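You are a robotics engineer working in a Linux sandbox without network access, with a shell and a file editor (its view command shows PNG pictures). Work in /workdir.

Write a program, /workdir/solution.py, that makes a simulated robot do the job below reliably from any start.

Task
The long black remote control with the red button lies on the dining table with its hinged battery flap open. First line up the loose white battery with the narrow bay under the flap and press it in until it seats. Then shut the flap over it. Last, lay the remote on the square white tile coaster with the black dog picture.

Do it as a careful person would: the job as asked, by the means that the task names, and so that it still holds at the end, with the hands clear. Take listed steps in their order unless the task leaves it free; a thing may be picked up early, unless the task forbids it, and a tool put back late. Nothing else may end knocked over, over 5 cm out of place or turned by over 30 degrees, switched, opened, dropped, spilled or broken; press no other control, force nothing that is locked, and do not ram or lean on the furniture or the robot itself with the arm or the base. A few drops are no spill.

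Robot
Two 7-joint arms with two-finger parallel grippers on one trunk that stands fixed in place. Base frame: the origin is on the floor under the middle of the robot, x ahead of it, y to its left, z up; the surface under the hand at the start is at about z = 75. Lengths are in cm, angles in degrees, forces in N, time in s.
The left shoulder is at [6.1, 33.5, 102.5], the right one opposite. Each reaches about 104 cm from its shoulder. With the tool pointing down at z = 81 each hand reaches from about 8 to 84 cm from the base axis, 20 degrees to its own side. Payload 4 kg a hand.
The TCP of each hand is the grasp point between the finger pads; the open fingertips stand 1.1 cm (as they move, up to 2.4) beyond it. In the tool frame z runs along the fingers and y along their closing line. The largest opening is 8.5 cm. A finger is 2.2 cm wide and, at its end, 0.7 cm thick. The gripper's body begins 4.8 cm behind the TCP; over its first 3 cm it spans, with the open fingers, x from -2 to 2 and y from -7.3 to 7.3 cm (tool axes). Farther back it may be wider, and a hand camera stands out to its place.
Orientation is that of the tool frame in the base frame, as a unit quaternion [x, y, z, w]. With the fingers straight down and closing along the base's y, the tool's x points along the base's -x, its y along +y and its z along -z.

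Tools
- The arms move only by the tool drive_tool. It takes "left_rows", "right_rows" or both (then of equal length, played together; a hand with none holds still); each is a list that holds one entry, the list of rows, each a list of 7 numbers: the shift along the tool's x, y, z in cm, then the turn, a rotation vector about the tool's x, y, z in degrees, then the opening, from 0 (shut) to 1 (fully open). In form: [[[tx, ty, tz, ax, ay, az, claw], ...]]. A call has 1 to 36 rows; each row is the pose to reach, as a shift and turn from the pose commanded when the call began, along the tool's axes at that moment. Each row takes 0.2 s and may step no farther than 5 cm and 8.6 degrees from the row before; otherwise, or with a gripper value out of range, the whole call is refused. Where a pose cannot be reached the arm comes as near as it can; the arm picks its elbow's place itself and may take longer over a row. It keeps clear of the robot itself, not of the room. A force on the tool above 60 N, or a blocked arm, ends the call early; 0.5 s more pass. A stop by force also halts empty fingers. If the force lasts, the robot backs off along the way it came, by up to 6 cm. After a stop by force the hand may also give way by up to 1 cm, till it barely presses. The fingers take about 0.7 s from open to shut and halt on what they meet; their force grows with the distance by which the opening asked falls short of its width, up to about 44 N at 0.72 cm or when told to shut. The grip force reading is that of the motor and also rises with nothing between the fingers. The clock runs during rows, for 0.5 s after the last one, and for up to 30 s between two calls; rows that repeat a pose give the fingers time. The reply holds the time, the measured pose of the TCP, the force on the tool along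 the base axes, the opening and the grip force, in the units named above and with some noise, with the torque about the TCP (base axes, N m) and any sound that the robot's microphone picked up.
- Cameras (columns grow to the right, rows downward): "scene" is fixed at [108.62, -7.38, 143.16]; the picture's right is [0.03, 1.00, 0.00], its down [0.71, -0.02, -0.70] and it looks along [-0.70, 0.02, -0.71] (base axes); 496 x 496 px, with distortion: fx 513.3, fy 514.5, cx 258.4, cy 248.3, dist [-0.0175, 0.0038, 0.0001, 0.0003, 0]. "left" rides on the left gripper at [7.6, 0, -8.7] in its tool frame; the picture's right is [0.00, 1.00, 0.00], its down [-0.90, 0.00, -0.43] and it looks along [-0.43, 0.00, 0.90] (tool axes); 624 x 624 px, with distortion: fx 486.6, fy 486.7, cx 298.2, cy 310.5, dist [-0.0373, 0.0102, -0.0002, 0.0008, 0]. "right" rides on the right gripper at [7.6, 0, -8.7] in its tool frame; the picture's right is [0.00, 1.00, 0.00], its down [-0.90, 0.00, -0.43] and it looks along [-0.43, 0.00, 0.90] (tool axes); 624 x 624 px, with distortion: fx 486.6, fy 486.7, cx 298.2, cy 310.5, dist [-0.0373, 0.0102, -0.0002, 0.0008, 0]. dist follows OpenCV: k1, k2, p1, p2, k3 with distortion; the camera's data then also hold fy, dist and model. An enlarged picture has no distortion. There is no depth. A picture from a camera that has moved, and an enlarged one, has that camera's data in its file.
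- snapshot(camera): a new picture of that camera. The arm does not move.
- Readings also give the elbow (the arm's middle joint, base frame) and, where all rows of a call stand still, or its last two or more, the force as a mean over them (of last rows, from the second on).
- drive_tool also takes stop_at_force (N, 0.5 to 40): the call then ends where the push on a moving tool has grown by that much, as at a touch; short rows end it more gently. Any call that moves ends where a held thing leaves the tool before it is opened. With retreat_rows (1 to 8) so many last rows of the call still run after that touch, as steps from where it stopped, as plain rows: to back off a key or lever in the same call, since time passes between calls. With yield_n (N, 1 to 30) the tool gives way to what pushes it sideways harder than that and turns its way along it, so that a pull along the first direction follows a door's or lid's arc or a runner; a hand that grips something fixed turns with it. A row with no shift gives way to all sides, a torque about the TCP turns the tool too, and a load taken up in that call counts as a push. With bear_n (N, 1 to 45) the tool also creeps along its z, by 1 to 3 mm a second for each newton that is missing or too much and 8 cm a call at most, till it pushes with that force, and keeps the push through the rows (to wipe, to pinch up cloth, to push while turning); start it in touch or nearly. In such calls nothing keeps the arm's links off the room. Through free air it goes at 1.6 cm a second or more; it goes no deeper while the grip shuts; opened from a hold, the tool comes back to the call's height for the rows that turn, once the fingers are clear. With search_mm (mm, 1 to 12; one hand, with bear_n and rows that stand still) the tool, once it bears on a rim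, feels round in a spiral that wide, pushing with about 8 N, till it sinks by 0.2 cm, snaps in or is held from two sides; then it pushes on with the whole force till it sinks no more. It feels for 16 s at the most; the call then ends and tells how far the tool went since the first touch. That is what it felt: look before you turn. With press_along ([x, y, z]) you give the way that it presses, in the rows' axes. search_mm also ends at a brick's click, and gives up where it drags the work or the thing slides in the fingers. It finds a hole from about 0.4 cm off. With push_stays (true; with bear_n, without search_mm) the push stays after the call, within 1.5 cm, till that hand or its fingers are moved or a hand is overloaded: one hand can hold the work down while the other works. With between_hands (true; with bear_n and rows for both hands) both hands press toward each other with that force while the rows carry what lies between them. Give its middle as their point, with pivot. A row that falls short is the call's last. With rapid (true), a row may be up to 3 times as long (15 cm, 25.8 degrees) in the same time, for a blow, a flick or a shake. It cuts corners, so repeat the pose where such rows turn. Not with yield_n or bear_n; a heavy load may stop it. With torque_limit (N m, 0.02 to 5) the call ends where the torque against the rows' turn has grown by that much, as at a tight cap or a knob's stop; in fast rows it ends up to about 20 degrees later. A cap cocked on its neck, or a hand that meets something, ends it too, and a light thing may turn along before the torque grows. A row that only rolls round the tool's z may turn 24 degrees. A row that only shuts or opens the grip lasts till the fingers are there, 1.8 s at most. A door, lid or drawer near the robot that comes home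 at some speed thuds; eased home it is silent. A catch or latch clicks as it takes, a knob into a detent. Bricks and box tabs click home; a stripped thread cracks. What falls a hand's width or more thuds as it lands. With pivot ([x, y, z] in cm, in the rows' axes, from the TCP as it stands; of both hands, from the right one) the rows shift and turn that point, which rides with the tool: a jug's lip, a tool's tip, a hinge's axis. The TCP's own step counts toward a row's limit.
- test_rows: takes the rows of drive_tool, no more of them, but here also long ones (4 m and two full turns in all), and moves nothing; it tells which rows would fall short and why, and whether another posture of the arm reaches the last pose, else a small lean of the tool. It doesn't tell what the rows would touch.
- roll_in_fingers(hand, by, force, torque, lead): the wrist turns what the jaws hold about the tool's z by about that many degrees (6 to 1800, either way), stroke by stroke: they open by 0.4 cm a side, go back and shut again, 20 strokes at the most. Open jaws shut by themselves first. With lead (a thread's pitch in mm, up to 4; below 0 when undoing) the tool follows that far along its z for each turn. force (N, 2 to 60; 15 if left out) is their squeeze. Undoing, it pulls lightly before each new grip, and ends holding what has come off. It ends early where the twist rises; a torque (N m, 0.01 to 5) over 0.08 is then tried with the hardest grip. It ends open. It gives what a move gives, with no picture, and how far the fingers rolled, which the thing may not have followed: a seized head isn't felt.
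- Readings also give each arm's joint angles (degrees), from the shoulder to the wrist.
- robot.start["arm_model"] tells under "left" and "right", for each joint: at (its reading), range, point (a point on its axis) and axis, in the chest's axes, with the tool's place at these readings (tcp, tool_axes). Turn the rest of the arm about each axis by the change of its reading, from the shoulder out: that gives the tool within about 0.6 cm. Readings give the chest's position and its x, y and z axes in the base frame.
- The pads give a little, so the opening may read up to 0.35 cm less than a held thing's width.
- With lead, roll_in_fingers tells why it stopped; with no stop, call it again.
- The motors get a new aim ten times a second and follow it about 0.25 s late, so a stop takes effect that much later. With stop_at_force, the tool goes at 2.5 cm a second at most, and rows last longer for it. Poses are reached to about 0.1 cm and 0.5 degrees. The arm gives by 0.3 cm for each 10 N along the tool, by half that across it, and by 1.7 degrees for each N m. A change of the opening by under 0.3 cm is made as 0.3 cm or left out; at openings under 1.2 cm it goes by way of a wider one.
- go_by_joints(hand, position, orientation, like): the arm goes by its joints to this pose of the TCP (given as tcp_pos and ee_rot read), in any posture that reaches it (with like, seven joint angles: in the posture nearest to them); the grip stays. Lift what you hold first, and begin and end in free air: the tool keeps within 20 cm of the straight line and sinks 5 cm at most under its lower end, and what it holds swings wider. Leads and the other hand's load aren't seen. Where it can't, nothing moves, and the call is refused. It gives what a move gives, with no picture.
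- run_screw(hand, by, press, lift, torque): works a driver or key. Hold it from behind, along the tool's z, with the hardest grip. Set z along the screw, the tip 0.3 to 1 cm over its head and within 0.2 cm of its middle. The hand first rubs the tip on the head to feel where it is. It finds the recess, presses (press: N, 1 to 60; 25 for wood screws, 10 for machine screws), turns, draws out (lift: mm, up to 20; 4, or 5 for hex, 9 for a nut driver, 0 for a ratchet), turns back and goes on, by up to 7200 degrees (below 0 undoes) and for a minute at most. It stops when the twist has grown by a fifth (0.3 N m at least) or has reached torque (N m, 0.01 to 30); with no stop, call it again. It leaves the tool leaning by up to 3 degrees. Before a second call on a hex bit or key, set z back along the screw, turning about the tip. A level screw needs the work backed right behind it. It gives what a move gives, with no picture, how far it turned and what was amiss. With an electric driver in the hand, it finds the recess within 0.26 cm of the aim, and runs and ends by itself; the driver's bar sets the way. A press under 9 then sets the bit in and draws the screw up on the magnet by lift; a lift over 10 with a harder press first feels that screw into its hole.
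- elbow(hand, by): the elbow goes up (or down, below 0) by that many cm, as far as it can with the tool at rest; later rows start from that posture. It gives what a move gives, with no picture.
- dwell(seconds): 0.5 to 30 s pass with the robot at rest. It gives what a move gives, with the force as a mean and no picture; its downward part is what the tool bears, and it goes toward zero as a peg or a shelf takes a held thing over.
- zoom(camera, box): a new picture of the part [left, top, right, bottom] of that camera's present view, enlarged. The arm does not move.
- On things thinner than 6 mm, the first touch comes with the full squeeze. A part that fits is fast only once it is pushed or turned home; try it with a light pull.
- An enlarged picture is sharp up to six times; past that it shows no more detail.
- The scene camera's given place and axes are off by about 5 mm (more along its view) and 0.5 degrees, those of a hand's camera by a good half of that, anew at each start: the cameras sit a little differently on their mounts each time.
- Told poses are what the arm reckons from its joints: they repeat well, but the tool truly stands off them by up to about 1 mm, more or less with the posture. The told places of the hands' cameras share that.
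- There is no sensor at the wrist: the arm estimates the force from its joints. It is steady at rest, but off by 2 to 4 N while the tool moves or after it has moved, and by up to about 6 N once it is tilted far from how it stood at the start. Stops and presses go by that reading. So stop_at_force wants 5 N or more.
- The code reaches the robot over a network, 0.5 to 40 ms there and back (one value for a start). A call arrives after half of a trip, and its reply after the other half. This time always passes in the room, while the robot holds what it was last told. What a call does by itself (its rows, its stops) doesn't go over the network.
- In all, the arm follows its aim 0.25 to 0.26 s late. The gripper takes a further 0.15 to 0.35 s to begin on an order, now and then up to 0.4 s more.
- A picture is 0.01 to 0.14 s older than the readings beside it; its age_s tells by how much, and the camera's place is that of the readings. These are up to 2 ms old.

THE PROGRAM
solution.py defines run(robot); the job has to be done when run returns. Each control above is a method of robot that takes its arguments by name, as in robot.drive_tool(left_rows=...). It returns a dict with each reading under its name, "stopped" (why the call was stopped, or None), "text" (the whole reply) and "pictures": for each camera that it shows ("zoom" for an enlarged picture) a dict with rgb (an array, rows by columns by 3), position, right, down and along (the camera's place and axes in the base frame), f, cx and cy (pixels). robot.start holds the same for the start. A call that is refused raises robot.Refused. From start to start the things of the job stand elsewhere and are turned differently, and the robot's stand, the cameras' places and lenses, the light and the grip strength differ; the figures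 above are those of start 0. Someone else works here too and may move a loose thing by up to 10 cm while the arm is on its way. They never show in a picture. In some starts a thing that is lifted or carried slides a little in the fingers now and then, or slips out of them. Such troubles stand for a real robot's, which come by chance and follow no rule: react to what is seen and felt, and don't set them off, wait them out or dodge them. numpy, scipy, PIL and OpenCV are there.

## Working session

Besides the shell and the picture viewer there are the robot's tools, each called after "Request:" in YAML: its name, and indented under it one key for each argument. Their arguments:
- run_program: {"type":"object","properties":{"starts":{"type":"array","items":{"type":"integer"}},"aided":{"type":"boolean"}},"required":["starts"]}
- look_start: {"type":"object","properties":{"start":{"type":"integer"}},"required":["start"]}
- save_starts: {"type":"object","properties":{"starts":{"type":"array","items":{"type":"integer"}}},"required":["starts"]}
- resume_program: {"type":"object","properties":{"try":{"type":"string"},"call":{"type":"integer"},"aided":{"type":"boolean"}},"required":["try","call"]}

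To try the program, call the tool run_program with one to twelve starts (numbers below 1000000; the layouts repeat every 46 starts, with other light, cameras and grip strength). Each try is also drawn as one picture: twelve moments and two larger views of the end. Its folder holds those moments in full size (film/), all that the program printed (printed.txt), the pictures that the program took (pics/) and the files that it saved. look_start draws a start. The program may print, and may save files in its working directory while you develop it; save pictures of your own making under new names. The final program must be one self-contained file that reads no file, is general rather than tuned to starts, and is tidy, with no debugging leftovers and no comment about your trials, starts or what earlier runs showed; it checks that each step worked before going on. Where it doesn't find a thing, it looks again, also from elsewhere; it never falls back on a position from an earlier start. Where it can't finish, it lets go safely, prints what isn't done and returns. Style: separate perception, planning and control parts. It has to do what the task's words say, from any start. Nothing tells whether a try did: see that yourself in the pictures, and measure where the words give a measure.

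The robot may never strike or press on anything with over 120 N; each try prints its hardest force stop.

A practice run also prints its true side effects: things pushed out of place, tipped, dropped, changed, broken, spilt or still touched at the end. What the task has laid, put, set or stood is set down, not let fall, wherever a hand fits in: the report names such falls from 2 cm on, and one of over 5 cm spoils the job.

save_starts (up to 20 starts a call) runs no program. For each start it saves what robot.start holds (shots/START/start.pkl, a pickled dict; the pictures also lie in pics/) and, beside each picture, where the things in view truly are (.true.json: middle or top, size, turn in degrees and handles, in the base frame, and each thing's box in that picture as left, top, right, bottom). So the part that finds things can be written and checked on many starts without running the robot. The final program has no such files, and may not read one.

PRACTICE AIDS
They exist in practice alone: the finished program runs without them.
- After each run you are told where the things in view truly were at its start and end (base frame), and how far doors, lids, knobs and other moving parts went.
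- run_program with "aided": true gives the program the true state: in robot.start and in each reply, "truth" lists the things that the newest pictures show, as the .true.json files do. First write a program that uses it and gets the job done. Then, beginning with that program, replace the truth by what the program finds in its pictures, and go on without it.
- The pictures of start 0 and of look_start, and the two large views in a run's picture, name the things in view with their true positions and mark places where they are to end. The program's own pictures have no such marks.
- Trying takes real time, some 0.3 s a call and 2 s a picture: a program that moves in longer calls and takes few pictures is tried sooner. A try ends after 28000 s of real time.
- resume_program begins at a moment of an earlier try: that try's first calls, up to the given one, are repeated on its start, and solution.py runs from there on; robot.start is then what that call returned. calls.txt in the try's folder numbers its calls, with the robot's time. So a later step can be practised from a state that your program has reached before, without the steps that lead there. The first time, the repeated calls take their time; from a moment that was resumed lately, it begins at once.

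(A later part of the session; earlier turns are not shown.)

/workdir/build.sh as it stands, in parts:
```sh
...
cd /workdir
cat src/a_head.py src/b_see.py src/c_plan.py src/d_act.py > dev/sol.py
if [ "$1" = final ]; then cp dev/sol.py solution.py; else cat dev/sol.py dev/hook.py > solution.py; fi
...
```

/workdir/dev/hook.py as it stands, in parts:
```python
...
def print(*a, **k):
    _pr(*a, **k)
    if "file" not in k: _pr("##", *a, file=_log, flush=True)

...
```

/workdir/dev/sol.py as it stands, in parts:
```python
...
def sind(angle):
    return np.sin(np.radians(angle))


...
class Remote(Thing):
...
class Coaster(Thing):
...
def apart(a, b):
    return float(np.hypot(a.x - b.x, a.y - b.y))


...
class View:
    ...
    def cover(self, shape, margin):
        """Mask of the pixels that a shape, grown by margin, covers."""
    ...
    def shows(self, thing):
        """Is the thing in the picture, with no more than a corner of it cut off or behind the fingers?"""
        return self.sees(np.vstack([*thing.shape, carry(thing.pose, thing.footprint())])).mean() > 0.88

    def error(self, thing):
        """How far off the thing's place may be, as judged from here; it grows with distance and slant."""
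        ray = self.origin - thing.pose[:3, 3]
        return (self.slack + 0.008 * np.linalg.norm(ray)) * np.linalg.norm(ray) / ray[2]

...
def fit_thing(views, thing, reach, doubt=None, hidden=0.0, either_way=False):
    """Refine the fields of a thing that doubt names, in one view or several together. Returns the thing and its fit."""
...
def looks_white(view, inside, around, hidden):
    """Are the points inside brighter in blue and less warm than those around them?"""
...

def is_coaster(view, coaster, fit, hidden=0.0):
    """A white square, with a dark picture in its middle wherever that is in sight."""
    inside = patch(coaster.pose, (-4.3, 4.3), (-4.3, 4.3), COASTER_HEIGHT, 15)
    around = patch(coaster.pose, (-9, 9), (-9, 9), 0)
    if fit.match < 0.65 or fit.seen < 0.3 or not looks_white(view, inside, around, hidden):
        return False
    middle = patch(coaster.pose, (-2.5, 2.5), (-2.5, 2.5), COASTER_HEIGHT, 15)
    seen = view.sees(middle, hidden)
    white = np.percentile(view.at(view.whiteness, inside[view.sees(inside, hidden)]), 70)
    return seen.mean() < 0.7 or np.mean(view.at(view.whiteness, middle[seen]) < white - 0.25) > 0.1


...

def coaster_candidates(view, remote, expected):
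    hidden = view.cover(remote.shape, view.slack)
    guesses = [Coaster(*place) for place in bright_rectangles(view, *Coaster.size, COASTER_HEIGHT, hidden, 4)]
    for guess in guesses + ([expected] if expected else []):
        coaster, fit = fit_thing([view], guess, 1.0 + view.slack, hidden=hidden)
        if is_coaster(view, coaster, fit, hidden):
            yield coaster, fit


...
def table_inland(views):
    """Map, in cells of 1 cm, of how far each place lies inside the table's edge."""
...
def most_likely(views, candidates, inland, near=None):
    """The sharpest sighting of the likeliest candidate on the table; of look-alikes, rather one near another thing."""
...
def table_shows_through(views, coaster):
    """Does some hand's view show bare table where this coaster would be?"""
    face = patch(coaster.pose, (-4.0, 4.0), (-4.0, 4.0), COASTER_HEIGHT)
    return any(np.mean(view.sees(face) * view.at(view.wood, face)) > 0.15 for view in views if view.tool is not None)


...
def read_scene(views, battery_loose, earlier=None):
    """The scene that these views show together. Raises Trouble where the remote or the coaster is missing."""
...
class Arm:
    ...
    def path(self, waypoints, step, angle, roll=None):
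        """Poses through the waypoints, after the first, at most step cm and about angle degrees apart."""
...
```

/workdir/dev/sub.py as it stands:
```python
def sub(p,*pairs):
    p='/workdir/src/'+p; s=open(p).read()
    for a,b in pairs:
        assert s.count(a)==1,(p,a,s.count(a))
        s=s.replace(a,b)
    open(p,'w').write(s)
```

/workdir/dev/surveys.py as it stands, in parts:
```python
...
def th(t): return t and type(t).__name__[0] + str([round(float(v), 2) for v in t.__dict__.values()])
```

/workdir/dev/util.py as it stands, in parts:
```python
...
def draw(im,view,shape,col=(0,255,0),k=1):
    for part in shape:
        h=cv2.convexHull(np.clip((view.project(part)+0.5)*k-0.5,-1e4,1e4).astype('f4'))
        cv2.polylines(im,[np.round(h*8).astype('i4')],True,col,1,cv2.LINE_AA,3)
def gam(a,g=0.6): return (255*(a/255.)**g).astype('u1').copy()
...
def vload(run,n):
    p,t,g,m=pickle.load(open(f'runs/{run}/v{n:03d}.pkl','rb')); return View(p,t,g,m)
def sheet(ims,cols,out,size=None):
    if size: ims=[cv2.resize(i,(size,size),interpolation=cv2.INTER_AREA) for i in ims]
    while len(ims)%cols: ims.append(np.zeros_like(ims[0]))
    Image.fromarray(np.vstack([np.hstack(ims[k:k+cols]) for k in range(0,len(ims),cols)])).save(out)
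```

Request:
run_program:
  starts: [2000,114,119,106,121,2001,2005,2007,116,118,2012,2026]
  aided: true

```text
start 2000: the program ran to its end; ended at 522 s after 210 calls; force stops 0; side effects: none; picture: runs/038_start2000/film.png
truly, at the start (base frame, cm): remote control middle [66.8, 8.1, 76.0], turned -95.0 degrees; remote control battery flap middle [63.9, 8.4, 80.2], turned to 118.0 degrees (shut 0.0, open 125.0); tile coaster middle [56.3, -43.1, 75.4], turned 121.0 degrees; battery middle [68.1, 15.0, 75.7], turned 180.0 degrees; remote control channel down button middle [67.8, 9.8, 77.2], slid to -0.0 (shut 0.0, open 0.2); remote control channel up button middle [67.4, 6.2, 77.2], slid to -0.0 (shut 0.0, open 0.2); remote control power button middle [73.0, 7.5, 77.2], slid to -0.0 (shut 0.0, open 0.2); candle lid middle [90.0, -25.0, 85.2], turned 180.0 degrees; jar candle middle [90.0, -25.0, 80.0], turned 180.0 degrees; front charger bay middle [88.8, 16.7, 78.6], slid to -0.0 (shut 0.0, open 0.0)
truly, at the end (base frame, cm): remote control middle [56.3, -43.4, 76.8], turned 170.0 degrees; remote control battery flap middle [57.5, -36.4, 77.6], turned to -0.0 degrees (shut 0.0, open 125.0); tile coaster middle [56.3, -43.1, 75.4], turned 121.0 degrees; remote control channel up button middle [54.4, -43.9, 78.0], slid to -0.0 (shut 0.0, open 0.2); remote control channel down button middle [57.9, -44.5, 78.0], slid to -0.0 (shut 0.0, open 0.2); battery middle [57.5, -37.1, 76.9], turned 170.0 degrees; remote control power button middle [55.2, -49.5, 78.0], slid to -0.0 (shut 0.0, open 0.2); candle lid middle [90.0, -25.0, 85.2], turned 180.0 degrees; battery tester middle [83.0, 53.0, 76.6], turned -90.0 degrees
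truly, parts that move: remote control battery flap turns from 0 (shut) to 125 (open) degrees: 118 at the start, -0 to 121.1 on the way, -0 at the end; remote control channel down button slides from 0 (shut) to 2 (open) mm: -0 at the start, -0 to -0 on the way, -0 at the end; remote control channel up button slides from 0 (shut) to 2 (open) mm: -0 at the start, -0 to -0 on the way, -0 at the end; remote control power button slides from 0 (shut) to 2 (open) mm: -0 at the start, -0 to -0 on the way, -0 at the end; front charger bay slides from 0 (shut) to 0 (open) mm: -0 at the start, -0 to -0 on the way, -0 at the end; battery tester test button slides from 0 (shut) to 2 (open) mm: -0 at the start, -0 to -0 on the way, -0 at the end; back charger bay slides from 0 (shut) to 0 (open) mm: -0 at the start, -0 to -0 on the way, -0 at the end; lighter switch slides from 0 (shut) to 10 (open) mm: 0 at the start, 0 to 0 on the way, 0 at the end
Moving the remote control with the left hand.
Trouble: the thing slipped out of the fingers.
Moving the remote control with the left hand.
Trouble: the thing slipped out of the fingers.
Moving the remote control with the left hand.
Putting the battery into the bay with the left hand.
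Shutting the flap with the right hand.
Laying the remote control on the coaster with the right hand.
Done: the battery is seated, the flap is shut and the remote control lies on the coaster.

start 114: the program ran to its end; ended at 406 s after 158 calls; force stops 0; side effects: none; picture: runs/038_start114/film.png
truly, at the start (base frame, cm): remote control middle [66.8, 8.1, 76.0], turned -95.0 degrees; remote control battery flap middle [63.9, 8.4, 80.2], turned to 118.0 degrees (shut 0.0, open 125.0); tile coaster middle [56.3, -43.1, 75.4], turned 121.0 degrees; remote control channel down button middle [67.8, 9.8, 77.2], slid to -0.0 (shut 0.0, open 0.2); battery middle [68.1, 15.0, 75.7], turned 180.0 degrees; remote control channel up button middle [67.4, 6.2, 77.2], slid to -0.0 (shut 0.0, open 0.2); remote control power button middle [73.0, 7.5, 77.2], slid to -0.0 (shut 0.0, open 0.2); front charger bay middle [88.8, 16.7, 78.6], slid to -0.0 (shut 0.0, open 0.0); back charger bay middle [88.8, 12.5, 78.6], slid to -0.0 (shut 0.0, open 0.0); battery charger middle [88.0, 14.2, 76.5], turned -180.0 degrees; candle lid middle [90.0, -25.0, 85.2], turned 180.0 degrees
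truly, at the end (base frame, cm): remote control middle [56.4, -43.2, 76.8], turned 160.0 degrees; remote control battery flap middle [58.9, -36.6, 77.6], turned to -0.0 degrees (shut 0.0, open 125.0); tile coaster middle [56.3, -43.1, 75.4], turned 121.0 degrees; remote control channel up button middle [54.5, -43.4, 78.0], slid to -0.0 (shut 0.0, open 0.2); remote control channel down button middle [57.8, -44.6, 78.0], slid to -0.0 (shut 0.0, open 0.2); battery middle [58.7, -37.3, 76.9], turned 160.0 degrees; remote control power button middle [54.3, -49.1, 78.0], slid to -0.0 (shut 0.0, open 0.2); battery tester test button middle [79.6, 53.0, 77.2], slid to -0.0 (shut 0.0, open 0.2); candle lid middle [90.0, -25.0, 85.2], turned 180.0 degrees; battery tester middle [83.0, 53.0, 76.6], turned -90.0 degrees
truly, parts that move: remote control battery flap turns from 0 (shut) to 125 (open) degrees: 118 at the start, -0 to 124.8 on the way, -0 at the end; remote control channel down button slides from 0 (shut) to 2 (open) mm: -0 at the start, -0 to -0 on the way, -0 at the end; remote control channel up button slides from 0 (shut) to 2 (open) mm: -0 at the start, -0 to -0 on the way, -0 at the end; remote control power button slides from 0 (shut) to 2 (open) mm: -0 at the start, -0 to -0 on the way, -0 at the end; front charger bay slides from 0 (shut) to 0 (open) mm: -0 at the start, -0 to -0 on the way, -0 at the end; back charger bay slides from 0 (shut) to 0 (open) mm: -0 at the start, -0 to -0 on the way, -0 at the end; battery tester test button slides from 0 (shut) to 2 (open) mm: -0 at the start, -0 to -0 on the way, -0 at the end; lighter switch slides from 0 (shut) to 10 (open) mm: 0 at the start, 0 to 0 on the way, 0 at the end
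Moving the remote control with the left hand.
Putting the battery into the bay with the left hand.
Shutting the flap with the right hand.
Laying the remote control on the coaster with the right hand.
Done: the battery is seated, the flap is shut and the remote control lies on the coaster.

start 119: the program ran to its end; ended at 442 s after 164 calls; force stops 0; side effects: none; picture: runs/038_start119/film.png
truly, at the start (base frame, cm): remote control middle [77.2, 1.3, 76.0], turned 7.0 degrees; remote control battery flap middle [77.6, -1.5, 80.2], turned to 118.0 degrees (shut 0.0, open 125.0); tile coaster middle [64.7, -1.7, 75.4], turned -168.0 degrees; remote control channel down button middle [75.3, 1.9, 77.2], slid to -0.0 (shut 0.0, open 0.2); remote control channel up button middle [78.9, 2.4, 77.2], slid to -0.0 (shut 0.0, open 0.2); battery middle [73.1, 15.0, 75.7], turned 180.0 degrees; remote control power button middle [76.5, 7.5, 77.2], slid to -0.0 (shut 0.0, open 0.2)
truly, at the end (base frame, cm): remote control middle [64.8, -1.8, 76.8], turned 180.0 degrees; remote control battery flap middle [64.8, 5.3, 77.6], turned to -0.0 degrees (shut 0.0, open 125.0); tile coaster middle [64.7, -1.7, 75.4], turned -168.0 degrees; remote control power button middle [64.8, -8.0, 78.0], slid to -0.0 (shut 0.0, open 0.2); battery tester test button middle [84.6, 53.0, 77.2], slid to -0.0 (shut 0.0, open 0.2); battery middle [64.8, 4.5, 76.9], turned -180.0 degrees; remote control channel up button middle [63.0, -2.6, 78.0], slid to -0.0 (shut 0.0, open 0.2)
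truly, parts that move: remote control battery flap turns from 0 (shut) to 125 (open) degrees: 118 at the start, -0 to 119.8 on the way, -0 at the end; remote control channel down button slides from 0 (shut) to 2 (open) mm: -0 at the start, -0 to -0 on the way, -0 at the end; remote control channel up button slides from 0 (shut) to 2 (open) mm: -0 at the start, -0 to -0 on the way, -0 at the end; remote control power button slides from 0 (shut) to 2 (open) mm: -0 at the start, -0 to -0 on the way, -0 at the end; battery tester test button slides from 0 (shut) to 2 (open) mm: -0 at the start, -0 to -0 on the way, -0 at the end; front charger bay slides from 0 (shut) to 0 (open) mm: -0 at the start, -0 to -0 on the way, -0 at the end; back charger bay slides from 0 (shut) to 0 (open) mm: -0 at the start, -0 to -0 on the way, -0 at the end; lighter switch slides from 0 (shut) to 10 (open) mm: 0 at the start, 0 to 0 on the way, 0 at the end
Moving the remote control with the left hand.
Moving the remote control with the right hand.
Putting the battery into the bay with the left hand.
Shutting the flap with the right hand.
Laying the remote control on the coaster with the right hand.
Done: the battery is seated, the flap is shut and the remote control lies on the coaster.

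start 106: the program ran to its end; ended at 368 s after 149 calls; force stops 0; side effects: none; picture: runs/038_start106/film.png
truly, at the start (base frame, cm): remote control middle [88.4, 0.0, 76.0], turned -84.0 degrees; remote control battery flap middle [85.5, -0.3, 80.2], turned to 118.0 degrees (shut 0.0, open 125.0); tile coaster middle [56.8, -1.3, 75.4], turned -19.0 degrees; battery middle [68.1, 20.0, 75.7], turned 180.0 degrees; front charger bay middle [88.8, 21.7, 78.6], slid to -0.0 (shut 0.0, open 0.0); back charger bay middle [88.8, 17.5, 78.6], slid to -0.0 (shut 0.0, open 0.0); battery charger middle [88.0, 19.2, 76.5], turned -180.0 degrees
truly, at the end (base frame, cm): remote control middle [56.8, -1.4, 76.8], turned -180.0 degrees; remote control battery flap middle [56.8, 5.7, 77.6], turned to -0.0 degrees (shut 0.0, open 125.0); tile coaster middle [56.8, -1.3, 75.4], turned -19.0 degrees; remote control power button middle [56.9, -7.6, 78.0], slid to -0.0 (shut 0.0, open 0.2); battery tester test button middle [79.6, 58.0, 77.2], slid to -0.0 (shut 0.0, open 0.2); battery middle [56.8, 5.0, 76.9], turned -179.0 degrees; remote control channel up button middle [55.0, -2.2, 78.0], slid to -0.0 (shut 0.0, open 0.2); candle lid middle [90.0, -20.0, 85.2], turned 180.0 degrees; remote control channel down button middle [58.6, -2.2, 78.0], slid to -0.0 (shut 0.0, open 0.2)
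truly, parts that move: remote control battery flap turns from 0 (shut) to 125 (open) degrees: 118 at the start, -0 to 125 on the way, -0 at the end; front charger bay slides from 0 (shut) to 0 (open) mm: -0 at the start, -0 to -0 on the way, -0 at the end; back charger bay slides from 0 (shut) to 0 (open) mm: -0 at the start, -0 to -0 on the way, -0 at the end; battery tester test button slides from 0 (shut) to 2 (open) mm: -0 at the start, -0 to -0 on the way, -0 at the end; lighter switch slides from 0 (shut) to 10 (open) mm: 0 at the start, 0 to 0 on the way, 0 at the end; remote control channel down button slides from 0 (shut) to 2 (open) mm: -0 at the start, -0 to -0 on the way, -0 at the end; remote control channel up button slides from 0 (shut) to 2 (open) mm: -0 at the start, -0 to -0 on the way, -0 at the end; remote control power button slides from 0 (shut) to 2 (open) mm: -0 at the start, -0 to -0 on the way, -0 at the end
Moving the remote control with the left hand.
Putting the battery into the bay with the left hand.
Shutting the flap with the right hand.
Laying the remote control on the coaster with the right hand.
Done: the battery is seated, the flap is shut and the remote control lies on the coaster.

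start 121: the program ran to its end; ended at 345 s after 155 calls; force stops 0; side effects: none; picture: runs/038_start121/film.png
truly, at the start (base frame, cm): remote control middle [69.0, -9.7, 76.0], turned 55.0 degrees; remote control battery flap middle [71.3, -11.4, 80.2], turned to 118.0 degrees (shut 0.0, open 125.0); tile coaster middle [64.2, -33.9, 75.4], turned -157.0 degrees; remote control channel down button middle [67.3, -10.7, 77.2], slid to -0.0 (shut 0.0, open 0.2); remote control power button middle [63.9, -6.1, 77.2], slid to -0.0 (shut 0.0, open 0.2); remote control channel up button middle [69.4, -7.8, 77.2], slid to -0.0 (shut 0.0, open 0.2); battery middle [73.1, 15.0, 75.7], turned -180.0 degrees
truly, at the end (base frame, cm): remote control middle [64.4, -33.8, 76.8], turned -160.0 degrees; remote control battery flap middle [61.9, -27.2, 77.6], turned to -0.0 degrees (shut 0.0, open 125.0); tile coaster middle [64.2, -33.9, 75.4], turned -157.0 degrees; remote control channel up button middle [63.0, -35.3, 78.0], slid to -0.0 (shut 0.0, open 0.2); remote control power button middle [66.5, -39.7, 78.0], slid to -0.0 (shut 0.0, open 0.2); remote control channel down button middle [66.4, -34.0, 78.0], slid to -0.0 (shut 0.0, open 0.2); battery middle [62.2, -27.9, 76.9], turned -160.0 degrees; battery tester test button middle [84.6, 53.0, 77.2], slid to -0.0 (shut 0.0, open 0.2)
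truly, parts that move: remote control battery flap turns from 0 (shut) to 125 (open) degrees: 118 at the start, -0 to 119.2 on the way, -0 at the end; remote control channel down button slides from 0 (shut) to 2 (open) mm: -0 at the start, -0 to -0 on the way, -0 at the end; remote control power button slides from 0 (shut) to 2 (open) mm: -0 at the start, -0 to -0 on the way, -0 at the end; remote control channel up button slides from 0 (shut) to 2 (open) mm: -0 at the start, -0 to -0 on the way, -0 at the end; battery tester test button slides from 0 (shut) to 2 (open) mm: -0 at the start, -0 to -0 on the way, -0 at the end; front charger bay slides from 0 (shut) to 0 (open) mm: -0 at the start, -0 to -0 on the way, -0 at the end; back charger bay slides from 0 (shut) to 0 (open) mm: -0 at the start, -0 to -0 on the way, -0 at the end; lighter switch slides from 0 (shut) to 10 (open) mm: 0 at the start, 0 to 0 on the way, 0 at the end
Moving the remote control with the right hand.
Trouble: the thing slipped out of the fingers.
Moving the remote control with the right hand.
Putting the battery into the bay with the left hand.
Shutting the flap with the right hand.
Laying the remote control on the coaster with the right hand.
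Done: the battery is seated, the flap is shut and the remote control lies on the coaster.

start 2001: the program ran to its end; ended at 296 s after 132 calls; force stops 0; side effects: none; picture: runs/038_start2001/film.png
truly, at the start (base frame, cm): remote control middle [70.2, 9.0, 76.0], turned -70.0 degrees; remote control battery flap middle [67.5, 8.0, 80.2], turned to 118.0 degrees (shut 0.0, open 125.0); tile coaster middle [60.2, -14.9, 75.4], turned -12.0 degrees; remote control channel down button middle [70.4, 11.0, 77.2], slid to -0.0 (shut 0.0, open 0.2); battery middle [73.1, 20.0, 75.7], turned -180.0 degrees; remote control channel up button middle [71.6, 7.6, 77.2], slid to -0.0 (shut 0.0, open 0.2); remote control power button middle [76.0, 11.1, 77.2], slid to -0.0 (shut 0.0, open 0.2)
truly, at the end (base frame, cm): remote control middle [60.4, -14.6, 76.8], turned 170.0 degrees; remote control battery flap middle [61.6, -7.6, 77.6], turned to -0.0 degrees (shut 0.0, open 125.0); tile coaster middle [60.2, -14.9, 75.4], turned -12.0 degrees; remote control power button middle [59.3, -20.8, 78.0], slid to -0.0 (shut 0.0, open 0.2); remote control channel up button middle [58.5, -15.2, 78.0], slid to -0.0 (shut 0.0, open 0.2); remote control channel down button middle [62.0, -15.8, 78.0], slid to -0.0 (shut 0.0, open 0.2); battery middle [61.6, -8.4, 76.9], turned 170.0 degrees
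truly, parts that move: remote control battery flap turns from 0 (shut) to 125 (open) degrees: 118 at the start, -0 to 125 on the way, -0 at the end; remote control channel down button slides from 0 (shut) to 2 (open) mm: -0 at the start, -0 to -0 on the way, -0 at the end; remote control channel up button slides from 0 (shut) to 2 (open) mm: -0 at the start, -0 to -0 on the way, -0 at the end; remote control power button slides from 0 (shut) to 2 (open) mm: -0 at the start, -0 to -0 on the way, -0 at the end; front charger bay slides from 0 (shut) to 0 (open) mm: -0 at the start, -0 to -0 on the way, -0 at the end; back charger bay slides from 0 (shut) to 0 (open) mm: -0 at the start, -0 to -0 on the way, -0 at the end; lighter switch slides from 0 (shut) to 10 (open) mm: 0 at the start, 0 to 0 on the way, 0 at the end; battery tester test button slides from 0 (shut) to 2 (open) mm: -0 at the start, -0 to -0 on the way, -0 at the end
Moving the remote control with the left hand.
Putting the battery into the bay with the left hand.
Shutting the flap with the left hand.
Laying the remote control on the coaster with the right hand.
Done: the battery is seated, the flap is shut and the remote control lies on the coaster.

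start 2005: the program ran to its end; ended at 413 s after 158 calls; force stops 0; side effects: none; picture: runs/038_start2005/film.png
truly, at the start (base frame, cm): remote control middle [77.2, 1.3, 76.0], turned 7.0 degrees; remote control battery flap middle [77.6, -1.5, 80.2], turned to 118.0 degrees (shut 0.0, open 125.0); tile coaster middle [64.7, -1.7, 75.4], turned -168.0 degrees; battery middle [73.1, 15.0, 75.7], turned 180.0 degrees; remote control power button middle [76.5, 7.5, 77.2], slid to -0.0 (shut 0.0, open 0.2); remote control channel down button middle [75.3, 1.9, 77.2], slid to -0.0 (shut 0.0, open 0.2); remote control channel up button middle [78.9, 2.4, 77.2], slid to -0.0 (shut 0.0, open 0.2)
truly, at the end (base frame, cm): remote control middle [64.7, -1.9, 76.8], turned 130.0 degrees; remote control battery flap middle [70.1, 2.6, 77.6], turned to -0.0 degrees (shut 0.0, open 125.0); tile coaster middle [64.7, -1.7, 75.4], turned -168.0 degrees; remote control power button middle [59.9, -5.9, 78.0], slid to -0.0 (shut 0.0, open 0.2); battery tester test button middle [84.6, 53.0, 77.2], slid to -0.0 (shut 0.0, open 0.2); remote control channel down button middle [65.2, -3.9, 78.0], slid to -0.0 (shut 0.0, open 0.2)
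truly, parts that move: remote control battery flap turns from 0 (shut) to 125 (open) degrees: 118 at the start, -0 to 118.6 on the way, -0 at the end; remote control power button slides from 0 (shut) to 2 (open) mm: -0 at the start, -0 to -0 on the way, -0 at the end; remote control channel down button slides from 0 (shut) to 2 (open) mm: -0 at the start, -0 to -0 on the way, -0 at the end; remote control channel up button slides from 0 (shut) to 2 (open) mm: -0 at the start, -0 to -0 on the way, -0 at the end; battery tester test button slides from 0 (shut) to 2 (open) mm: -0 at the start, -0 to -0 on the way, -0 at the end; front charger bay slides from 0 (shut) to 0 (open) mm: -0 at the start, -0 to -0 on the way, -0 at the end; back charger bay slides from 0 (shut) to 0 (open) mm: -0 at the start, -0 to -0 on the way, -0 at the end; lighter switch slides from 0 (shut) to 10 (open) mm: 0 at the start, 0 to 0 on the way, 0 at the end
Moving the remote control with the left hand.
Trouble: the thing slipped out of the fingers.
Moving the remote control with the left hand.
Putting the battery into the bay with the left hand.
Shutting the flap with the left hand.
Laying the remote control on the coaster with the left hand.
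Done: the battery is seated, the flap is shut and the remote control lies on the coaster.

start 2007: the program ran to its end; ended at 378 s after 171 calls; force stops 0; side effects: none; picture: runs/038_start2007/film.png
truly, at the start (base frame, cm): remote control middle [69.0, -9.8, 76.0], turned 55.0 degrees; remote control battery flap middle [71.3, -11.4, 80.2], turned to 118.0 degrees (shut 0.0, open 125.0); tile coaster middle [64.2, -33.9, 75.4], turned -157.0 degrees; battery middle [73.1, 15.0, 75.7], turned 180.0 degrees; remote control power button middle [63.9, -6.2, 77.2], slid to -0.0 (shut 0.0, open 0.2); remote control channel down button middle [67.3, -10.7, 77.2], slid to -0.0 (shut 0.0, open 0.2); remote control channel up button middle [69.3, -7.8, 77.2], slid to -0.0 (shut 0.0, open 0.2)
truly, at the end (base frame, cm): remote control middle [64.3, -33.9, 76.8], turned 170.0 degrees; remote control battery flap middle [65.5, -26.9, 77.6], turned to -0.0 degrees (shut 0.0, open 125.0); tile coaster middle [64.2, -33.9, 75.4], turned -157.0 degrees; remote control channel up button middle [62.4, -34.5, 78.0], slid to -0.0 (shut 0.0, open 0.2); remote control power button middle [63.2, -40.1, 78.0], slid to -0.0 (shut 0.0, open 0.2); remote control channel down button middle [65.9, -35.1, 78.0], slid to -0.0 (shut 0.0, open 0.2); battery middle [65.4, -27.7, 76.9], turned 171.0 degrees; battery tester test button middle [84.6, 53.0, 77.2], slid to -0.0 (shut 0.0, open 0.2)
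truly, parts that move: remote control battery flap turns from 0 (shut) to 125 (open) degrees: 118 at the start, -0 to 125 on the way, -0 at the end; remote control power button slides from 0 (shut) to 2 (open) mm: -0 at the start, -0 to -0 on the way, -0 at the end; remote control channel down button slides from 0 (shut) to 2 (open) mm: -0 at the start, -0 to -0 on the way, -0 at the end; remote control channel up button slides from 0 (shut) to 2 (open) mm: -0 at the start, -0 to -0 on the way, -0 at the end; battery tester test button slides from 0 (shut) to 2 (open) mm: -0 at the start, -0 to -0 on the way, -0 at the end; front charger bay slides from 0 (shut) to 0 (open) mm: -0 at the start, -0 to -0 on the way, -0 at the end; back charger bay slides from 0 (shut) to 0 (open) mm: -0 at the start, -0 to -0 on the way, -0 at the end; lighter switch slides from 0 (shut) to 10 (open) mm: 0 at the start, 0 to 0 on the way, 0 at the end
Moving the remote control with the right hand.
Putting the battery into the bay with the left hand.
Trouble: the thing slipped out of the fingers.
Putting the battery into the bay with the left hand.
Shutting the flap with the right hand.
Laying the remote control on the coaster with the right hand.
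Done: the battery is seated, the flap is shut and the remote control lies on the coaster.

start 116: the program ran to its end; ended at 339 s after 156 calls; force stops 0; side effects: none; picture: runs/038_start116/film.png
truly, at the start (base frame, cm): remote control middle [81.0, -4.0, 76.0], turned -107.0 degrees; remote control battery flap middle [78.2, -3.1, 80.2], turned to 118.0 degrees (shut 0.0, open 125.0); tile coaster middle [61.4, -33.9, 75.4], turned -39.0 degrees; battery middle [73.1, 20.0, 75.7], turned 180.0 degrees
truly, at the end (base frame, cm): remote control middle [61.6, -33.9, 76.8], turned 180.0 degrees; remote control battery flap middle [61.6, -26.8, 77.6], turned to -0.0 degrees (shut 0.0, open 125.0); tile coaster middle [61.4, -33.9, 75.4], turned -39.0 degrees; remote control channel up button middle [59.8, -34.7, 78.0], slid to -0.0 (shut 0.0, open 0.2); remote control power button middle [61.6, -40.1, 78.0], slid to -0.0 (shut 0.0, open 0.2); remote control channel down button middle [63.4, -34.7, 78.0], slid to -0.0 (shut 0.0, open 0.2); battery middle [61.6, -27.5, 76.9], turned 180.0 degrees
truly, parts that move: remote control battery flap turns from 0 (shut) to 125 (open) degrees: 118 at the start, -0 to 120.3 on the way, -0 at the end; front charger bay slides from 0 (shut) to 0 (open) mm: -0 at the start, -0 to -0 on the way, -0 at the end; back charger bay slides from 0 (shut) to 0 (open) mm: -0 at the start, -0 to -0 on the way, -0 at the end; remote control channel down button slides from 0 (shut) to 2 (open) mm: -0 at the start, -0 to -0 on the way, -0 at the end; remote control channel up button slides from 0 (shut) to 2 (open) mm: -0 at the start, -0 to -0 on the way, -0 at the end; lighter switch slides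 from 0 (shut) to 10 (open) mm: 0 at the start, 0 to 0 on the way, 0 at the end; remote control power button slides from 0 (shut) to 2 (open) mm: -0 at the start, -0 to -0 on the way, -0 at the end; battery tester test button slides from 0 (shut) to 2 (open) mm: -0 at the start, -0 to -0 on the way, -0 at the end
Moving the remote control with the left hand.
Putting the battery into the bay with the left hand.
Shutting the flap with the right hand.
Laying the remote control on the coaster with the right hand.
Trouble: the coaster is not in sight.
Done: the battery is seated, the flap is shut and the remote control lies on the coaster.

start 118: the program ran to its end; ended at 550 s after 251 calls; force stops 0; side effects: none; picture: runs/038_start118/film.png
truly, at the start (base frame, cm): remote control middle [89.7, -2.3, 76.0], turned -8.0 degrees; remote control battery flap middle [89.3, -5.1, 80.2], turned to 118.0 degrees (shut 0.0, open 125.0); tile coaster middle [59.4, -31.5, 75.4], turned -88.0 degrees; battery middle [68.1, 20.0, 75.7], turned 180.0 degrees; back charger bay middle [88.8, 17.5, 78.6], slid to -0.0 (shut 0.0, open 0.0); front charger bay middle [88.8, 21.7, 78.6], slid to -0.0 (shut 0.0, open 0.0); battery charger middle [88.0, 19.2, 76.5], turned -180.0 degrees
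truly, at the end (base frame, cm): remote control middle [59.5, -31.4, 76.8], turned 170.0 degrees; remote control battery flap middle [60.7, -24.5, 77.6], turned to -0.0 degrees (shut 0.0, open 125.0); tile coaster middle [59.4, -31.5, 75.4], turned -88.0 degrees; remote control power button middle [58.5, -37.6, 78.0], slid to -0.0 (shut 0.0, open 0.2); remote control channel up button middle [57.6, -32.0, 78.0], slid to -0.0 (shut 0.0, open 0.2); remote control channel down button middle [61.2, -32.6, 78.0], slid to -0.0 (shut 0.0, open 0.2); battery middle [60.7, -25.2, 76.9], turned 170.0 degrees; candle lid middle [90.0, -20.0, 85.2], turned 180.0 degrees
truly, parts that move: remote control battery flap turns from 0 (shut) to 125 (open) degrees: 118 at the start, -0 to 119.5 on the way, -0 at the end; back charger bay slides from 0 (shut) to 0 (open) mm: -0 at the start, -0 to -0 on the way, -0 at the end; front charger bay slides from 0 (shut) to 0 (open) mm: -0 at the start, -0 to -0 on the way, -0 at the end; lighter switch slides from 0 (shut) to 10 (open) mm: 0 at the start, 0 to 0 on the way, 0 at the end; remote control power button slides from 0 (shut) to 2 (open) mm: -0 at the start, -0 to -0 on the way, -0 at the end; remote control channel down button slides from 0 (shut) to 2 (open) mm: -0 at the start, -0 to -0 on the way, -0 at the end; remote control channel up button slides from 0 (shut) to 2 (open) mm: -0 at the start, -0 to -0 on the way, -0 at the end
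Moving the remote control with the left hand.
Moving the remote control with the left hand.
Putting the battery into the bay with the left hand.
Trouble: the thing slipped out of the fingers.
Putting the battery into the bay with the left hand.
Shutting the flap with the left hand.
Laying the remote control on the coaster with the right hand.
Trouble: the thing slipped out of the fingers.
Laying the remote control on the coaster with the right hand.
Trouble: the thing slipped out of the fingers.
Laying the remote control on the coaster with the right hand.
Done: the battery is seated, the flap is shut and the remote control lies on the coaster.

start 2012: the program ran to its end; ended at 305 s after 134 calls; force stops 0; side effects: none; picture: runs/038_start2012/film.png
truly, at the start (base frame, cm): remote control middle [89.6, -6.7, 76.0], turned 70.0 degrees; remote control battery flap middle [92.3, -7.7, 80.2], turned to 118.0 degrees (shut 0.0, open 125.0); tile coaster middle [56.6, -21.7, 75.4], turned -43.0 degrees; battery middle [68.1, 20.0, 75.7], turned 180.0 degrees; front charger bay middle [88.8, 21.7, 78.6], slid to -0.0 (shut 0.0, open 0.0); back charger bay middle [88.8, 17.5, 78.6], slid to -0.0 (shut 0.0, open 0.0); battery charger middle [88.0, 19.2, 76.5], turned -180.0 degrees
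truly, at the end (base frame, cm): remote control middle [56.4, -21.7, 76.8], turned 160.0 degrees; remote control battery flap middle [58.8, -15.1, 77.6], turned to -0.0 degrees (shut 0.0, open 125.0); tile coaster middle [56.6, -21.7, 75.4], turned -43.0 degrees; remote control power button middle [54.3, -27.6, 78.0], slid to -0.0 (shut 0.0, open 0.2); remote control channel down button middle [57.8, -23.1, 78.0], slid to -0.0 (shut 0.0, open 0.2); remote control channel up button middle [54.4, -21.9, 78.0], slid to -0.0 (shut 0.0, open 0.2); battery middle [58.6, -15.8, 76.9], turned 161.0 degrees; candle lid middle [90.0, -20.0, 85.2], turned 180.0 degrees
truly, parts that move: remote control battery flap turns from 0 (shut) to 125 (open) degrees: 118 at the start, -0 to 118.8 on the way, -0 at the end; front charger bay slides from 0 (shut) to 0 (open) mm: -0 at the start, -0 to -0 on the way, -0 at the end; back charger bay slides from 0 (shut) to 0 (open) mm: -0 at the start, -0 to -0 on the way, -0 at the end; lighter switch slides from 0 (shut) to 10 (open) mm: 0 at the start, 0 to 0 on the way, 0 at the end; remote control power button slides from 0 (shut) to 2 (open) mm: -0 at the start, -0 to -0 on the way, -0 at the end; remote control channel up button slides from 0 (shut) to 2 (open) mm: -0 at the start, -0 to -0 on the way, -0 at the end; remote control channel down button slides from 0 (shut) to 2 (open) mm: -0 at the start, -0 to -0 on the way, -0 at the end
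Moving the remote control with the right hand.
Putting the battery into the bay with the left hand.
Shutting the flap with the left hand.
Laying the remote control on the coaster with the right hand.
Done: the battery is seated, the flap is shut and the remote control lies on the coaster.

start 2026: the program ran to its end; ended at 322 s after 138 calls; force stops 0; side effects: none; picture: runs/038_start2026/film.png
truly, at the start (base frame, cm): remote control middle [85.6, 8.0, 76.0], turned -72.0 degrees; remote control battery flap middle [82.8, 7.1, 80.2], turned to 118.0 degrees (shut 0.0, open 125.0); tile coaster middle [57.8, 3.2, 75.4], turned 127.0 degrees; battery middle [68.1, 25.0, 75.7], turned 180.0 degrees; candle lid middle [90.0, -15.0, 85.2], turned 180.0 degrees; jar candle middle [90.0, -15.0, 80.0], turned 180.0 degrees; remote control channel up button middle [86.9, 6.5, 77.2], slid to -0.0 (shut 0.0, open 0.2); remote control channel down button middle [85.8, 10.0, 77.2], slid to -0.0 (shut 0.0, open 0.2)
truly, at the end (base frame, cm): remote control middle [57.9, 3.2, 76.8], turned -170.0 degrees; remote control battery flap middle [56.7, 10.2, 77.6], turned to -0.0 degrees (shut 0.0, open 125.0); tile coaster middle [57.8, 3.2, 75.4], turned 127.0 degrees; battery middle [56.9, 9.4, 76.9], turned -169.0 degrees; remote control power button middle [59.0, -3.0, 78.0], slid to -0.0 (shut 0.0, open 0.2); remote control channel down button middle [59.8, 2.6, 78.0], slid to -0.0 (shut 0.0, open 0.2); remote control channel up button middle [56.3, 2.0, 78.0], slid to -0.0 (shut 0.0, open 0.2); front charger bay middle [88.8, 26.7, 78.6], slid to -0.0 (shut 0.0, open 0.0)
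truly, parts that move: remote control battery flap turns from 0 (shut) to 125 (open) degrees: 118 at the start, -0 to 125 on the way, -0 at the end; remote control channel up button slides from 0 (shut) to 2 (open) mm: -0 at the start, -0 to -0 on the way, -0 at the end; remote control channel down button slides from 0 (shut) to 2 (open) mm: -0 at the start, -0 to -0 on the way, -0 at the end; front charger bay slides from 0 (shut) to 0 (open) mm: -0 at the start, -0 to -0 on the way, -0 at the end; back charger bay slides from 0 (shut) to 0 (open) mm: -0 at the start, -0 to -0 on the way, -0 at the end; lighter switch slides from 0 (shut) to 10 (open) mm: 0 at the start, 0 to 0 on the way, 0 at the end; remote control power button slides from 0 (shut) to 2 (open) mm: -0 at the start, -0 to -0 on the way, -0 at the end
Moving the remote control with the left hand.
Putting the battery into the bay with the left hand.
Shutting the flap with the right hand.
Laying the remote control on the coaster with the right hand.
Done: the battery is seated, the flap is shut and the remote control lies on the coaster.
```

```bash
cd /workdir && grep -n "read_scene\|^##\|^PLAN\|  look" runs/038_start116/log.txt | cut -c1-150 | tail -32
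```

```text
88:  look 23 left {'ontrol': ([63.4, -9.5, 76.0], -176.0, 0), 'y flap': 120.3, 'oaster': ([61.4, -33.9, 75.4], -39.0, 0), 'attery': ([62.9, -3.2, 76.1
91:  look 24 left {'ontrol': ([63.4, -9.5, 76.0], -176.0, 0), 'y flap': 120.3, 'oaster': ([61.4, -33.9, 75.4], -39.0, 0)} [ 7.65 -0.08 -8.6 ]
94:  look 25 right {'ontrol': ([63.4, -9.5, 76.0], -176.0, 0), 'y flap': 120.3, 'oaster': ([61.4, -33.9, 75.4], -39.0, 0), 'attery': ([62.9, -3.2, 76.
97:  look 26 right {'ontrol': ([63.4, -9.5, 76.0], -176.0, 0), 'y flap': 120.3, 'oaster': ([61.4, -33.9, 75.4], -39.0, 0)} [ 7.65 -0.04 -8.73]
98:    read_scene R[63.43, -9.22, 184.63, 0.0, 0.0, 0.0, 118.3] None C[61.55, -33.68, 51.77, 0.0, 0.0, 0.0] views [23, 24, 25, 26, 27]
99:PLAN right ('press', -90) -90 [[63.6, -11.2, 88.2], [63.6, -11.2, 83.2], [63.0, -4.3, 83.4], [62.9, -2.2, 79.7], [62.9, -2.8, 79.2], [62.9, -2.8, 8
102:  look 28 right {'ontrol': ([63.4, -9.5, 76.0], -176.0, 0), 'y flap': 120.3, 'oaster': ([61.4, -33.9, 75.4], -39.0, 0), 'attery': ([62.9, -3.2, 76
105:## Shutting the flap with the right hand.
113:  look 29 right {'ontrol': ([63.4, -9.4, 76.0], -176.0, 0), 'y flap': -0.0, 'oaster': ([61.4, -33.9, 75.4], -39.0, 0), 'attery': ([63.0, -3.1, 76.
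116:  look 30 right {'ontrol': ([63.4, -9.4, 76.0], -176.0, 0), 'y flap': -0.0, 'oaster': ([61.4, -33.9, 75.4], -39.0, 0)} [ 7.64  0.02 -8.77]
119:  look 31 left {'ontrol': ([63.4, -9.4, 76.0], -176.0, 0), 'y flap': -0.0, 'oaster': ([61.4, -33.9, 75.4], -39.0, 0), 'attery': ([63.0, -3.1, 76.1
122:  look 32 left {'ontrol': ([63.4, -9.4, 76.0], -176.0, 0), 'y flap': -0.0, 'oaster': ([61.4, -33.9, 75.4], -39.0, 0)} [ 7.67 -0.1  -8.61]
123:    read_scene R[63.44, -9.23, 184.26, 0.0, 0.0, 0.0, 0.0] None C[61.53, -33.67, 51.69, 0.0, 0.0, 0.0] views [29, 30, 31, 32, 33]
124:## Laying the remote control on the coaster with the right hand.
125:PLAN right ('body', 1.0, -90, 0) R[61.53, -33.67, 180.0, 0.8, 0.0, 0.0, 0.0] [[63.5, -10.2, 76.9], [63.5, -10.2, 80.2], [62.5, -22.4, 80.2], [61.5
128:  look 34 right {'ontrol': ([63.4, -9.4, 76.0], -176.0, 0), 'y flap': -0.0, 'oaster': ([61.4, -33.9, 75.4], -39.0, 0), 'attery': ([63.0, -3.1, 76.
131:  look 35 right {'ontrol': ([63.4, -9.4, 76.0], -176.0, 0), 'y flap': -0.0, 'oaster': ([61.4, -33.9, 75.4], -39.0, 0), 'attery': ([63.0, -3.1, 76.
143:  look 36 right {'ontrol': ([61.6, -33.9, 76.8], 180.0, 0), 'y flap': -0.0, 'oaster': ([61.4, -33.9, 75.4], -39.0, 0), 'attery': ([61.6, -27.5, 76
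146:  look 37 right {'ontrol': ([61.6, -33.9, 76.8], 180.0, 0), 'y flap': -0.0, 'oaster': ([61.4, -33.9, 75.4], -39.0, 0), 'attery': ([61.6, -27.5, 76
149:  look 38 left {'ontrol': ([61.6, -33.9, 76.8], 180.0, 0), 'y flap': -0.0, 'oaster': ([61.4, -33.9, 75.4], -39.0, 0), 'attery': ([61.6, -27.5, 76.
152:  look 39 left {'ontrol': ([61.6, -33.9, 76.8], 180.0, 0), 'y flap': -0.0, 'oaster': ([61.4, -33.9, 75.4], -39.0, 0), 'attery': ([61.6, -27.5, 76.
153:## Trouble: the coaster is not in sight.
156:  look 41 right {'ontrol': ([61.6, -33.9, 76.8], 180.0, 0), 'y flap': -0.0, 'oaster': ([61.4, -33.9, 75.4], -39.0, 0), 'attery': ([61.6, -27.5, 76
158:  look 42 right {'ontrol': ([61.6, -33.9, 76.8], 180.0, 0), 'y flap': -0.0, 'oaster': ([61.4, -33.9, 75.4], -39.0, 0), 'attery': ([61.6, -27.5, 76
160:  look 43 right {'ontrol': ([61.6, -33.9, 76.8], 180.0, 0), 'y flap': -0.0, 'oaster': ([61.4, -33.9, 75.4], -39.0, 0), 'attery': ([61.6, -27.5, 76
162:  look 44 right {'ontrol': ([61.6, -33.9, 76.8], 180.0, 0), 'y flap': -0.0, 'oaster': ([61.4, -33.9, 75.4], -39.0, 0), 'attery': ([61.6, -27.5, 76
165:  look 45 left {'ontrol': ([61.6, -33.9, 76.8], 180.0, 0), 'y flap': -0.0, 'oaster': ([61.4, -33.9, 75.4], -39.0, 0), 'attery': ([61.6, -27.5, 76.
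167:  look 46 left {'ontrol': ([61.6, -33.9, 76.8], 180.0, 0), 'y flap': -0.0, 'oaster': ([61.4, -33.9, 75.4], -39.0, 0), 'attery': ([61.6, -27.5, 76.
169:  look 47 left {'ontrol': ([61.6, -33.9, 76.8], 180.0, 0), 'y flap': -0.0, 'oaster': ([61.4, -33.9, 75.4], -39.0, 0), 'attery': ([61.6, -27.5, 76.
171:  look 48 left {'ontrol': ([61.6, -33.9, 76.8], 180.0, 0), 'y flap': -0.0, 'oaster': ([61.4, -33.9, 75.4], -39.0, 0), 'attery': ([61.6, -27.5, 76.
172:    read_scene R[61.7, -33.64, 179.98, 0.8, 0.0, 0.0, 0.0] None C[61.54, -33.7, 51.45, 0.0, 0.0, 0.0] views [41, 42, 43, 44, 45, 46, 47, 48, 49]
173:## Done: the battery is seated, the flap is shut and the remote control lies on the coaster.
```

```bash
cd /workdir && cat > dev/t_g.py <<'EOF'
from util import *
run='038_start116'
R=Remote(61.7,-33.64,180,0.8,flap=0); C=Coaster(61.54,-33.7,51.5)
vs=[vload(run,n) for n in (36,37,38,39,40)]
inl=table_inland(vs); s=most_likely(vs,remote_candidates,inl); print(s.thing,s.fit.match,s.fit.seen, s.view.origin)
ims=[]
for v in vs:
    hid=v.cover(s.thing.shape,v.slack)
    c,f=fit_thing([v],C,1+v.slack,hidden=hid)
    print(v.origin.round(1),v.shows(C),round(v.error(C),2),round(c.x,1),round(c.y,1),round(c.yaw),round(f.match,2),round(f.seen,2),is_coaster(v,c,f,hid),table_shows_through(vs,c))
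    im=gam(v.rgb); draw(im,v,s.thing.shape); draw(im,v,c.shape,(0,0,255)); ims.append(im)
sheet(ims,3,'/tmp/a.png',520)
EOF
PYTHONPATH=dev:$PYTHONPATH python3 dev/t_g.py
```

```text
Remote(x=61.98587075073956, y=-33.7008361512848, yaw=180.34685977555137, base=0.0, tilt_x=0.0, tilt_y=0.0, flap=4.859205417296603) 0.8465148263814712 1.0 [ 47.58609036 -45.39000759 109.06202763]
[ 55.5 -18.1 126. ] True 0.77 61.5 -33.7 53 0.84 0.3 False False
[ 47.6 -45.4 109.1] True 0.69 61.5 -33.8 52 0.59 0.4 False False
[ 55.7  18.  126.3] False 1.26 61.5 -33.7 52 0.0 0.0 False False
[ 47.6  45.9 109.2] False 2.57 62.4 -35.2 50 0.21 0.08 False False
[103.9  27.2 151.5] True 2.58 61.9 -33.6 52 0.61 0.26 False False
```

View /tmp/a.png

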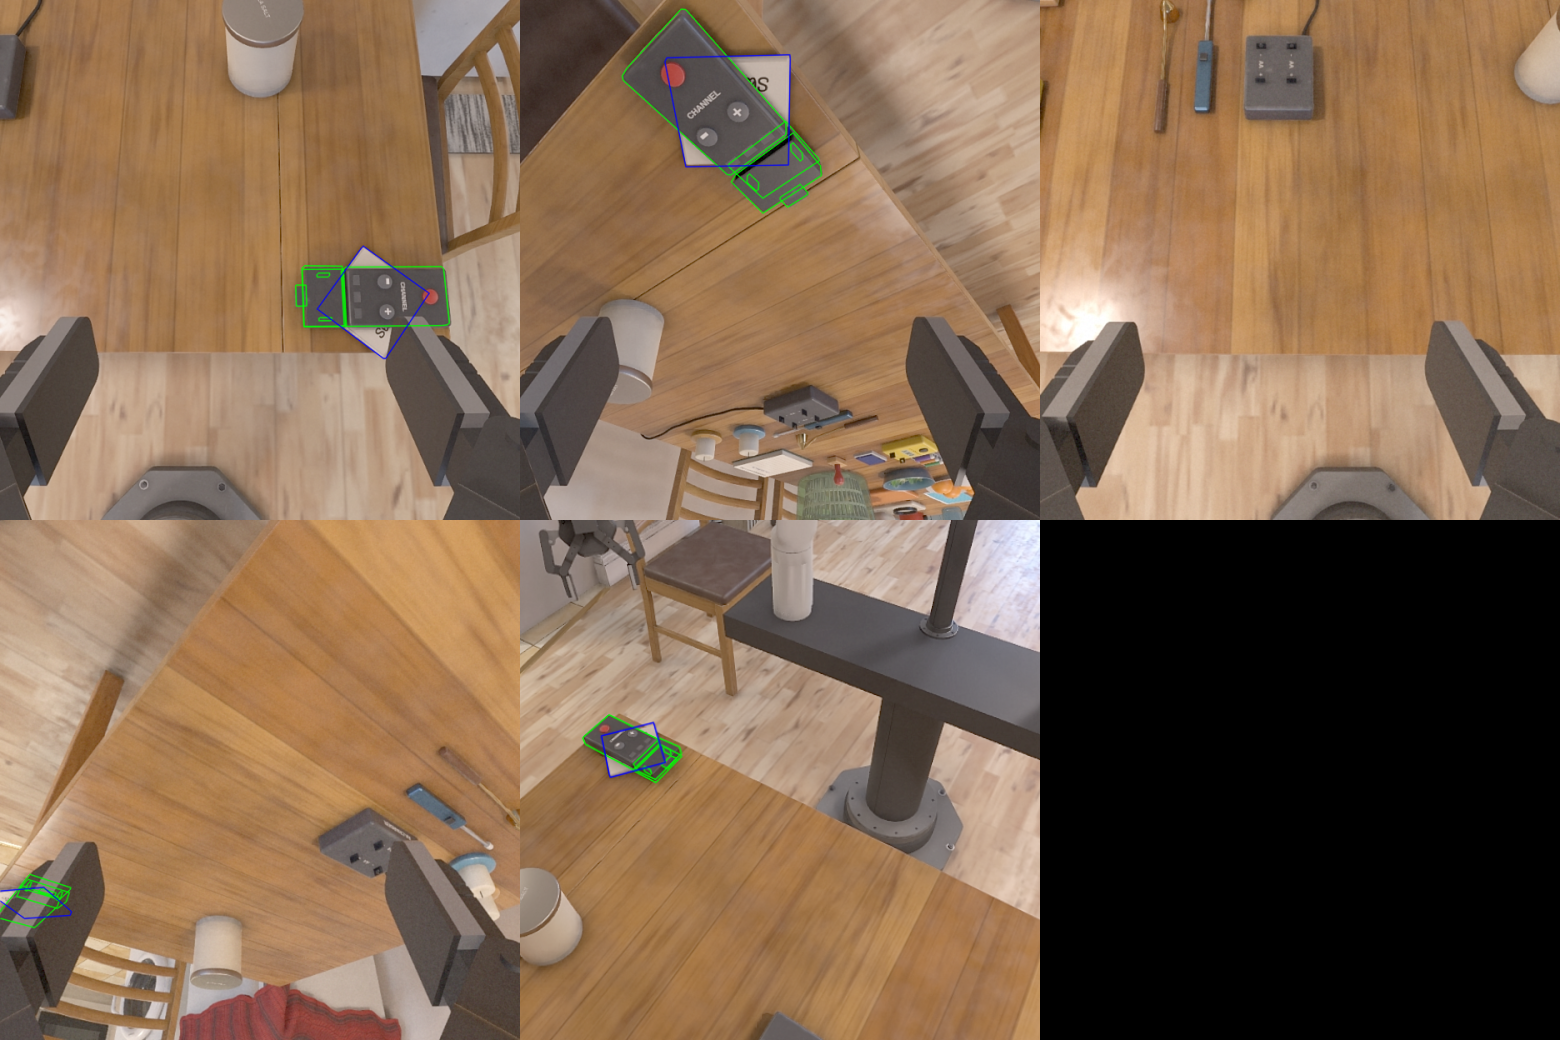

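```bash
cd /workdir && python3 - <<'EOF'
import sys; sys.path.insert(0,'/workdir/dev')
from sub import sub
sub('b_see.py',
('''def is_coaster(view, coaster, fit, hidden=0.0):
''','''def is_coaster(view, coaster, fit, hidden, least_match, least_seen):
'''),
('''    if fit.match < 0.65 or fit.seen < 0.3 or not looks_white(view, inside, around, hidden):
''','''    if fit.match < least_match or fit.seen < least_seen or not looks_white(view, inside, around, hidden):
'''),
('''def coaster_candidates(view, remote, expected):
''','''def coaster_candidates(view, remote, expected):
    """Where the coaster was last seen, the corners that show from under the remote are enough to know it by."""
'''),
('''        if is_coaster(view, coaster, fit, hidden):
''','''        unmoved = expected and apart(coaster, expected) < 0.7 and abs(sind(2 * (coaster.yaw - expected.yaw))) < 0.2
        if is_coaster(view, coaster, fit, hidden, *((0.5, 0.2) if unmoved else (0.65, 0.3))):
'''))
EOF
./build.sh && awk 'length>120{print FILENAME": "FNR}' dev/sol.py; cat > /tmp/t.py <<'EOF'
from surveys import *
run='038_start116'
C=Coaster(61.53,-33.67,51.69)
class E: coaster=C
vs=[vload(run,n) for n in (36,37,38,39,40)]
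sc=read_scene(vs,False,E); print(th(sc.remote),th(sc.coaster))
EOF
PYTHONPATH=dev:$PYTHONPATH python3 /tmp/t.py; for r in runs/038_*; do echo $r $(grep -c "refused plan" $r/log.txt) $(grep cpu $r/log.txt) $(grep read_scene $r/log.txt | sed 's/.*views//' | awk -F, '{printf "%d ", NF}'); done
```

```text
R[61.65, -33.79, 179.76, 0.8, 0.0, 0.0, 0.0] C[61.48, -33.74, 52.67, 0.0, 0.0, 0.0]
runs/038_start106 0 cpu 27 5 5 5 6 6 7
runs/038_start114 0 cpu 43 5 5 6 5 6 6 7 6 7
runs/038_start116 0 cpu 25 5 5 5 5 9
runs/038_start118 0 cpu 44 5 5 5 5 5 5 5 9 5 6
runs/038_start119 0 cpu 234 5 5 5 5 5 5
runs/038_start121 0 cpu 30 5 5 5 5 5 5
runs/038_start2000 0 cpu 59 5 5 9 5 6 5 6 6 7 6 7
runs/038_start2001 0 cpu 20 5 5 5 5 5
runs/038_start2005 0 cpu 340 5 5 5 5 5 5
runs/038_start2007 0 cpu 30 5 5 5 5 5 5
runs/038_start2012 0 cpu 22 5 5 5 5 5
runs/038_start2026 0 cpu 23 5 5 5 5 5 6
```

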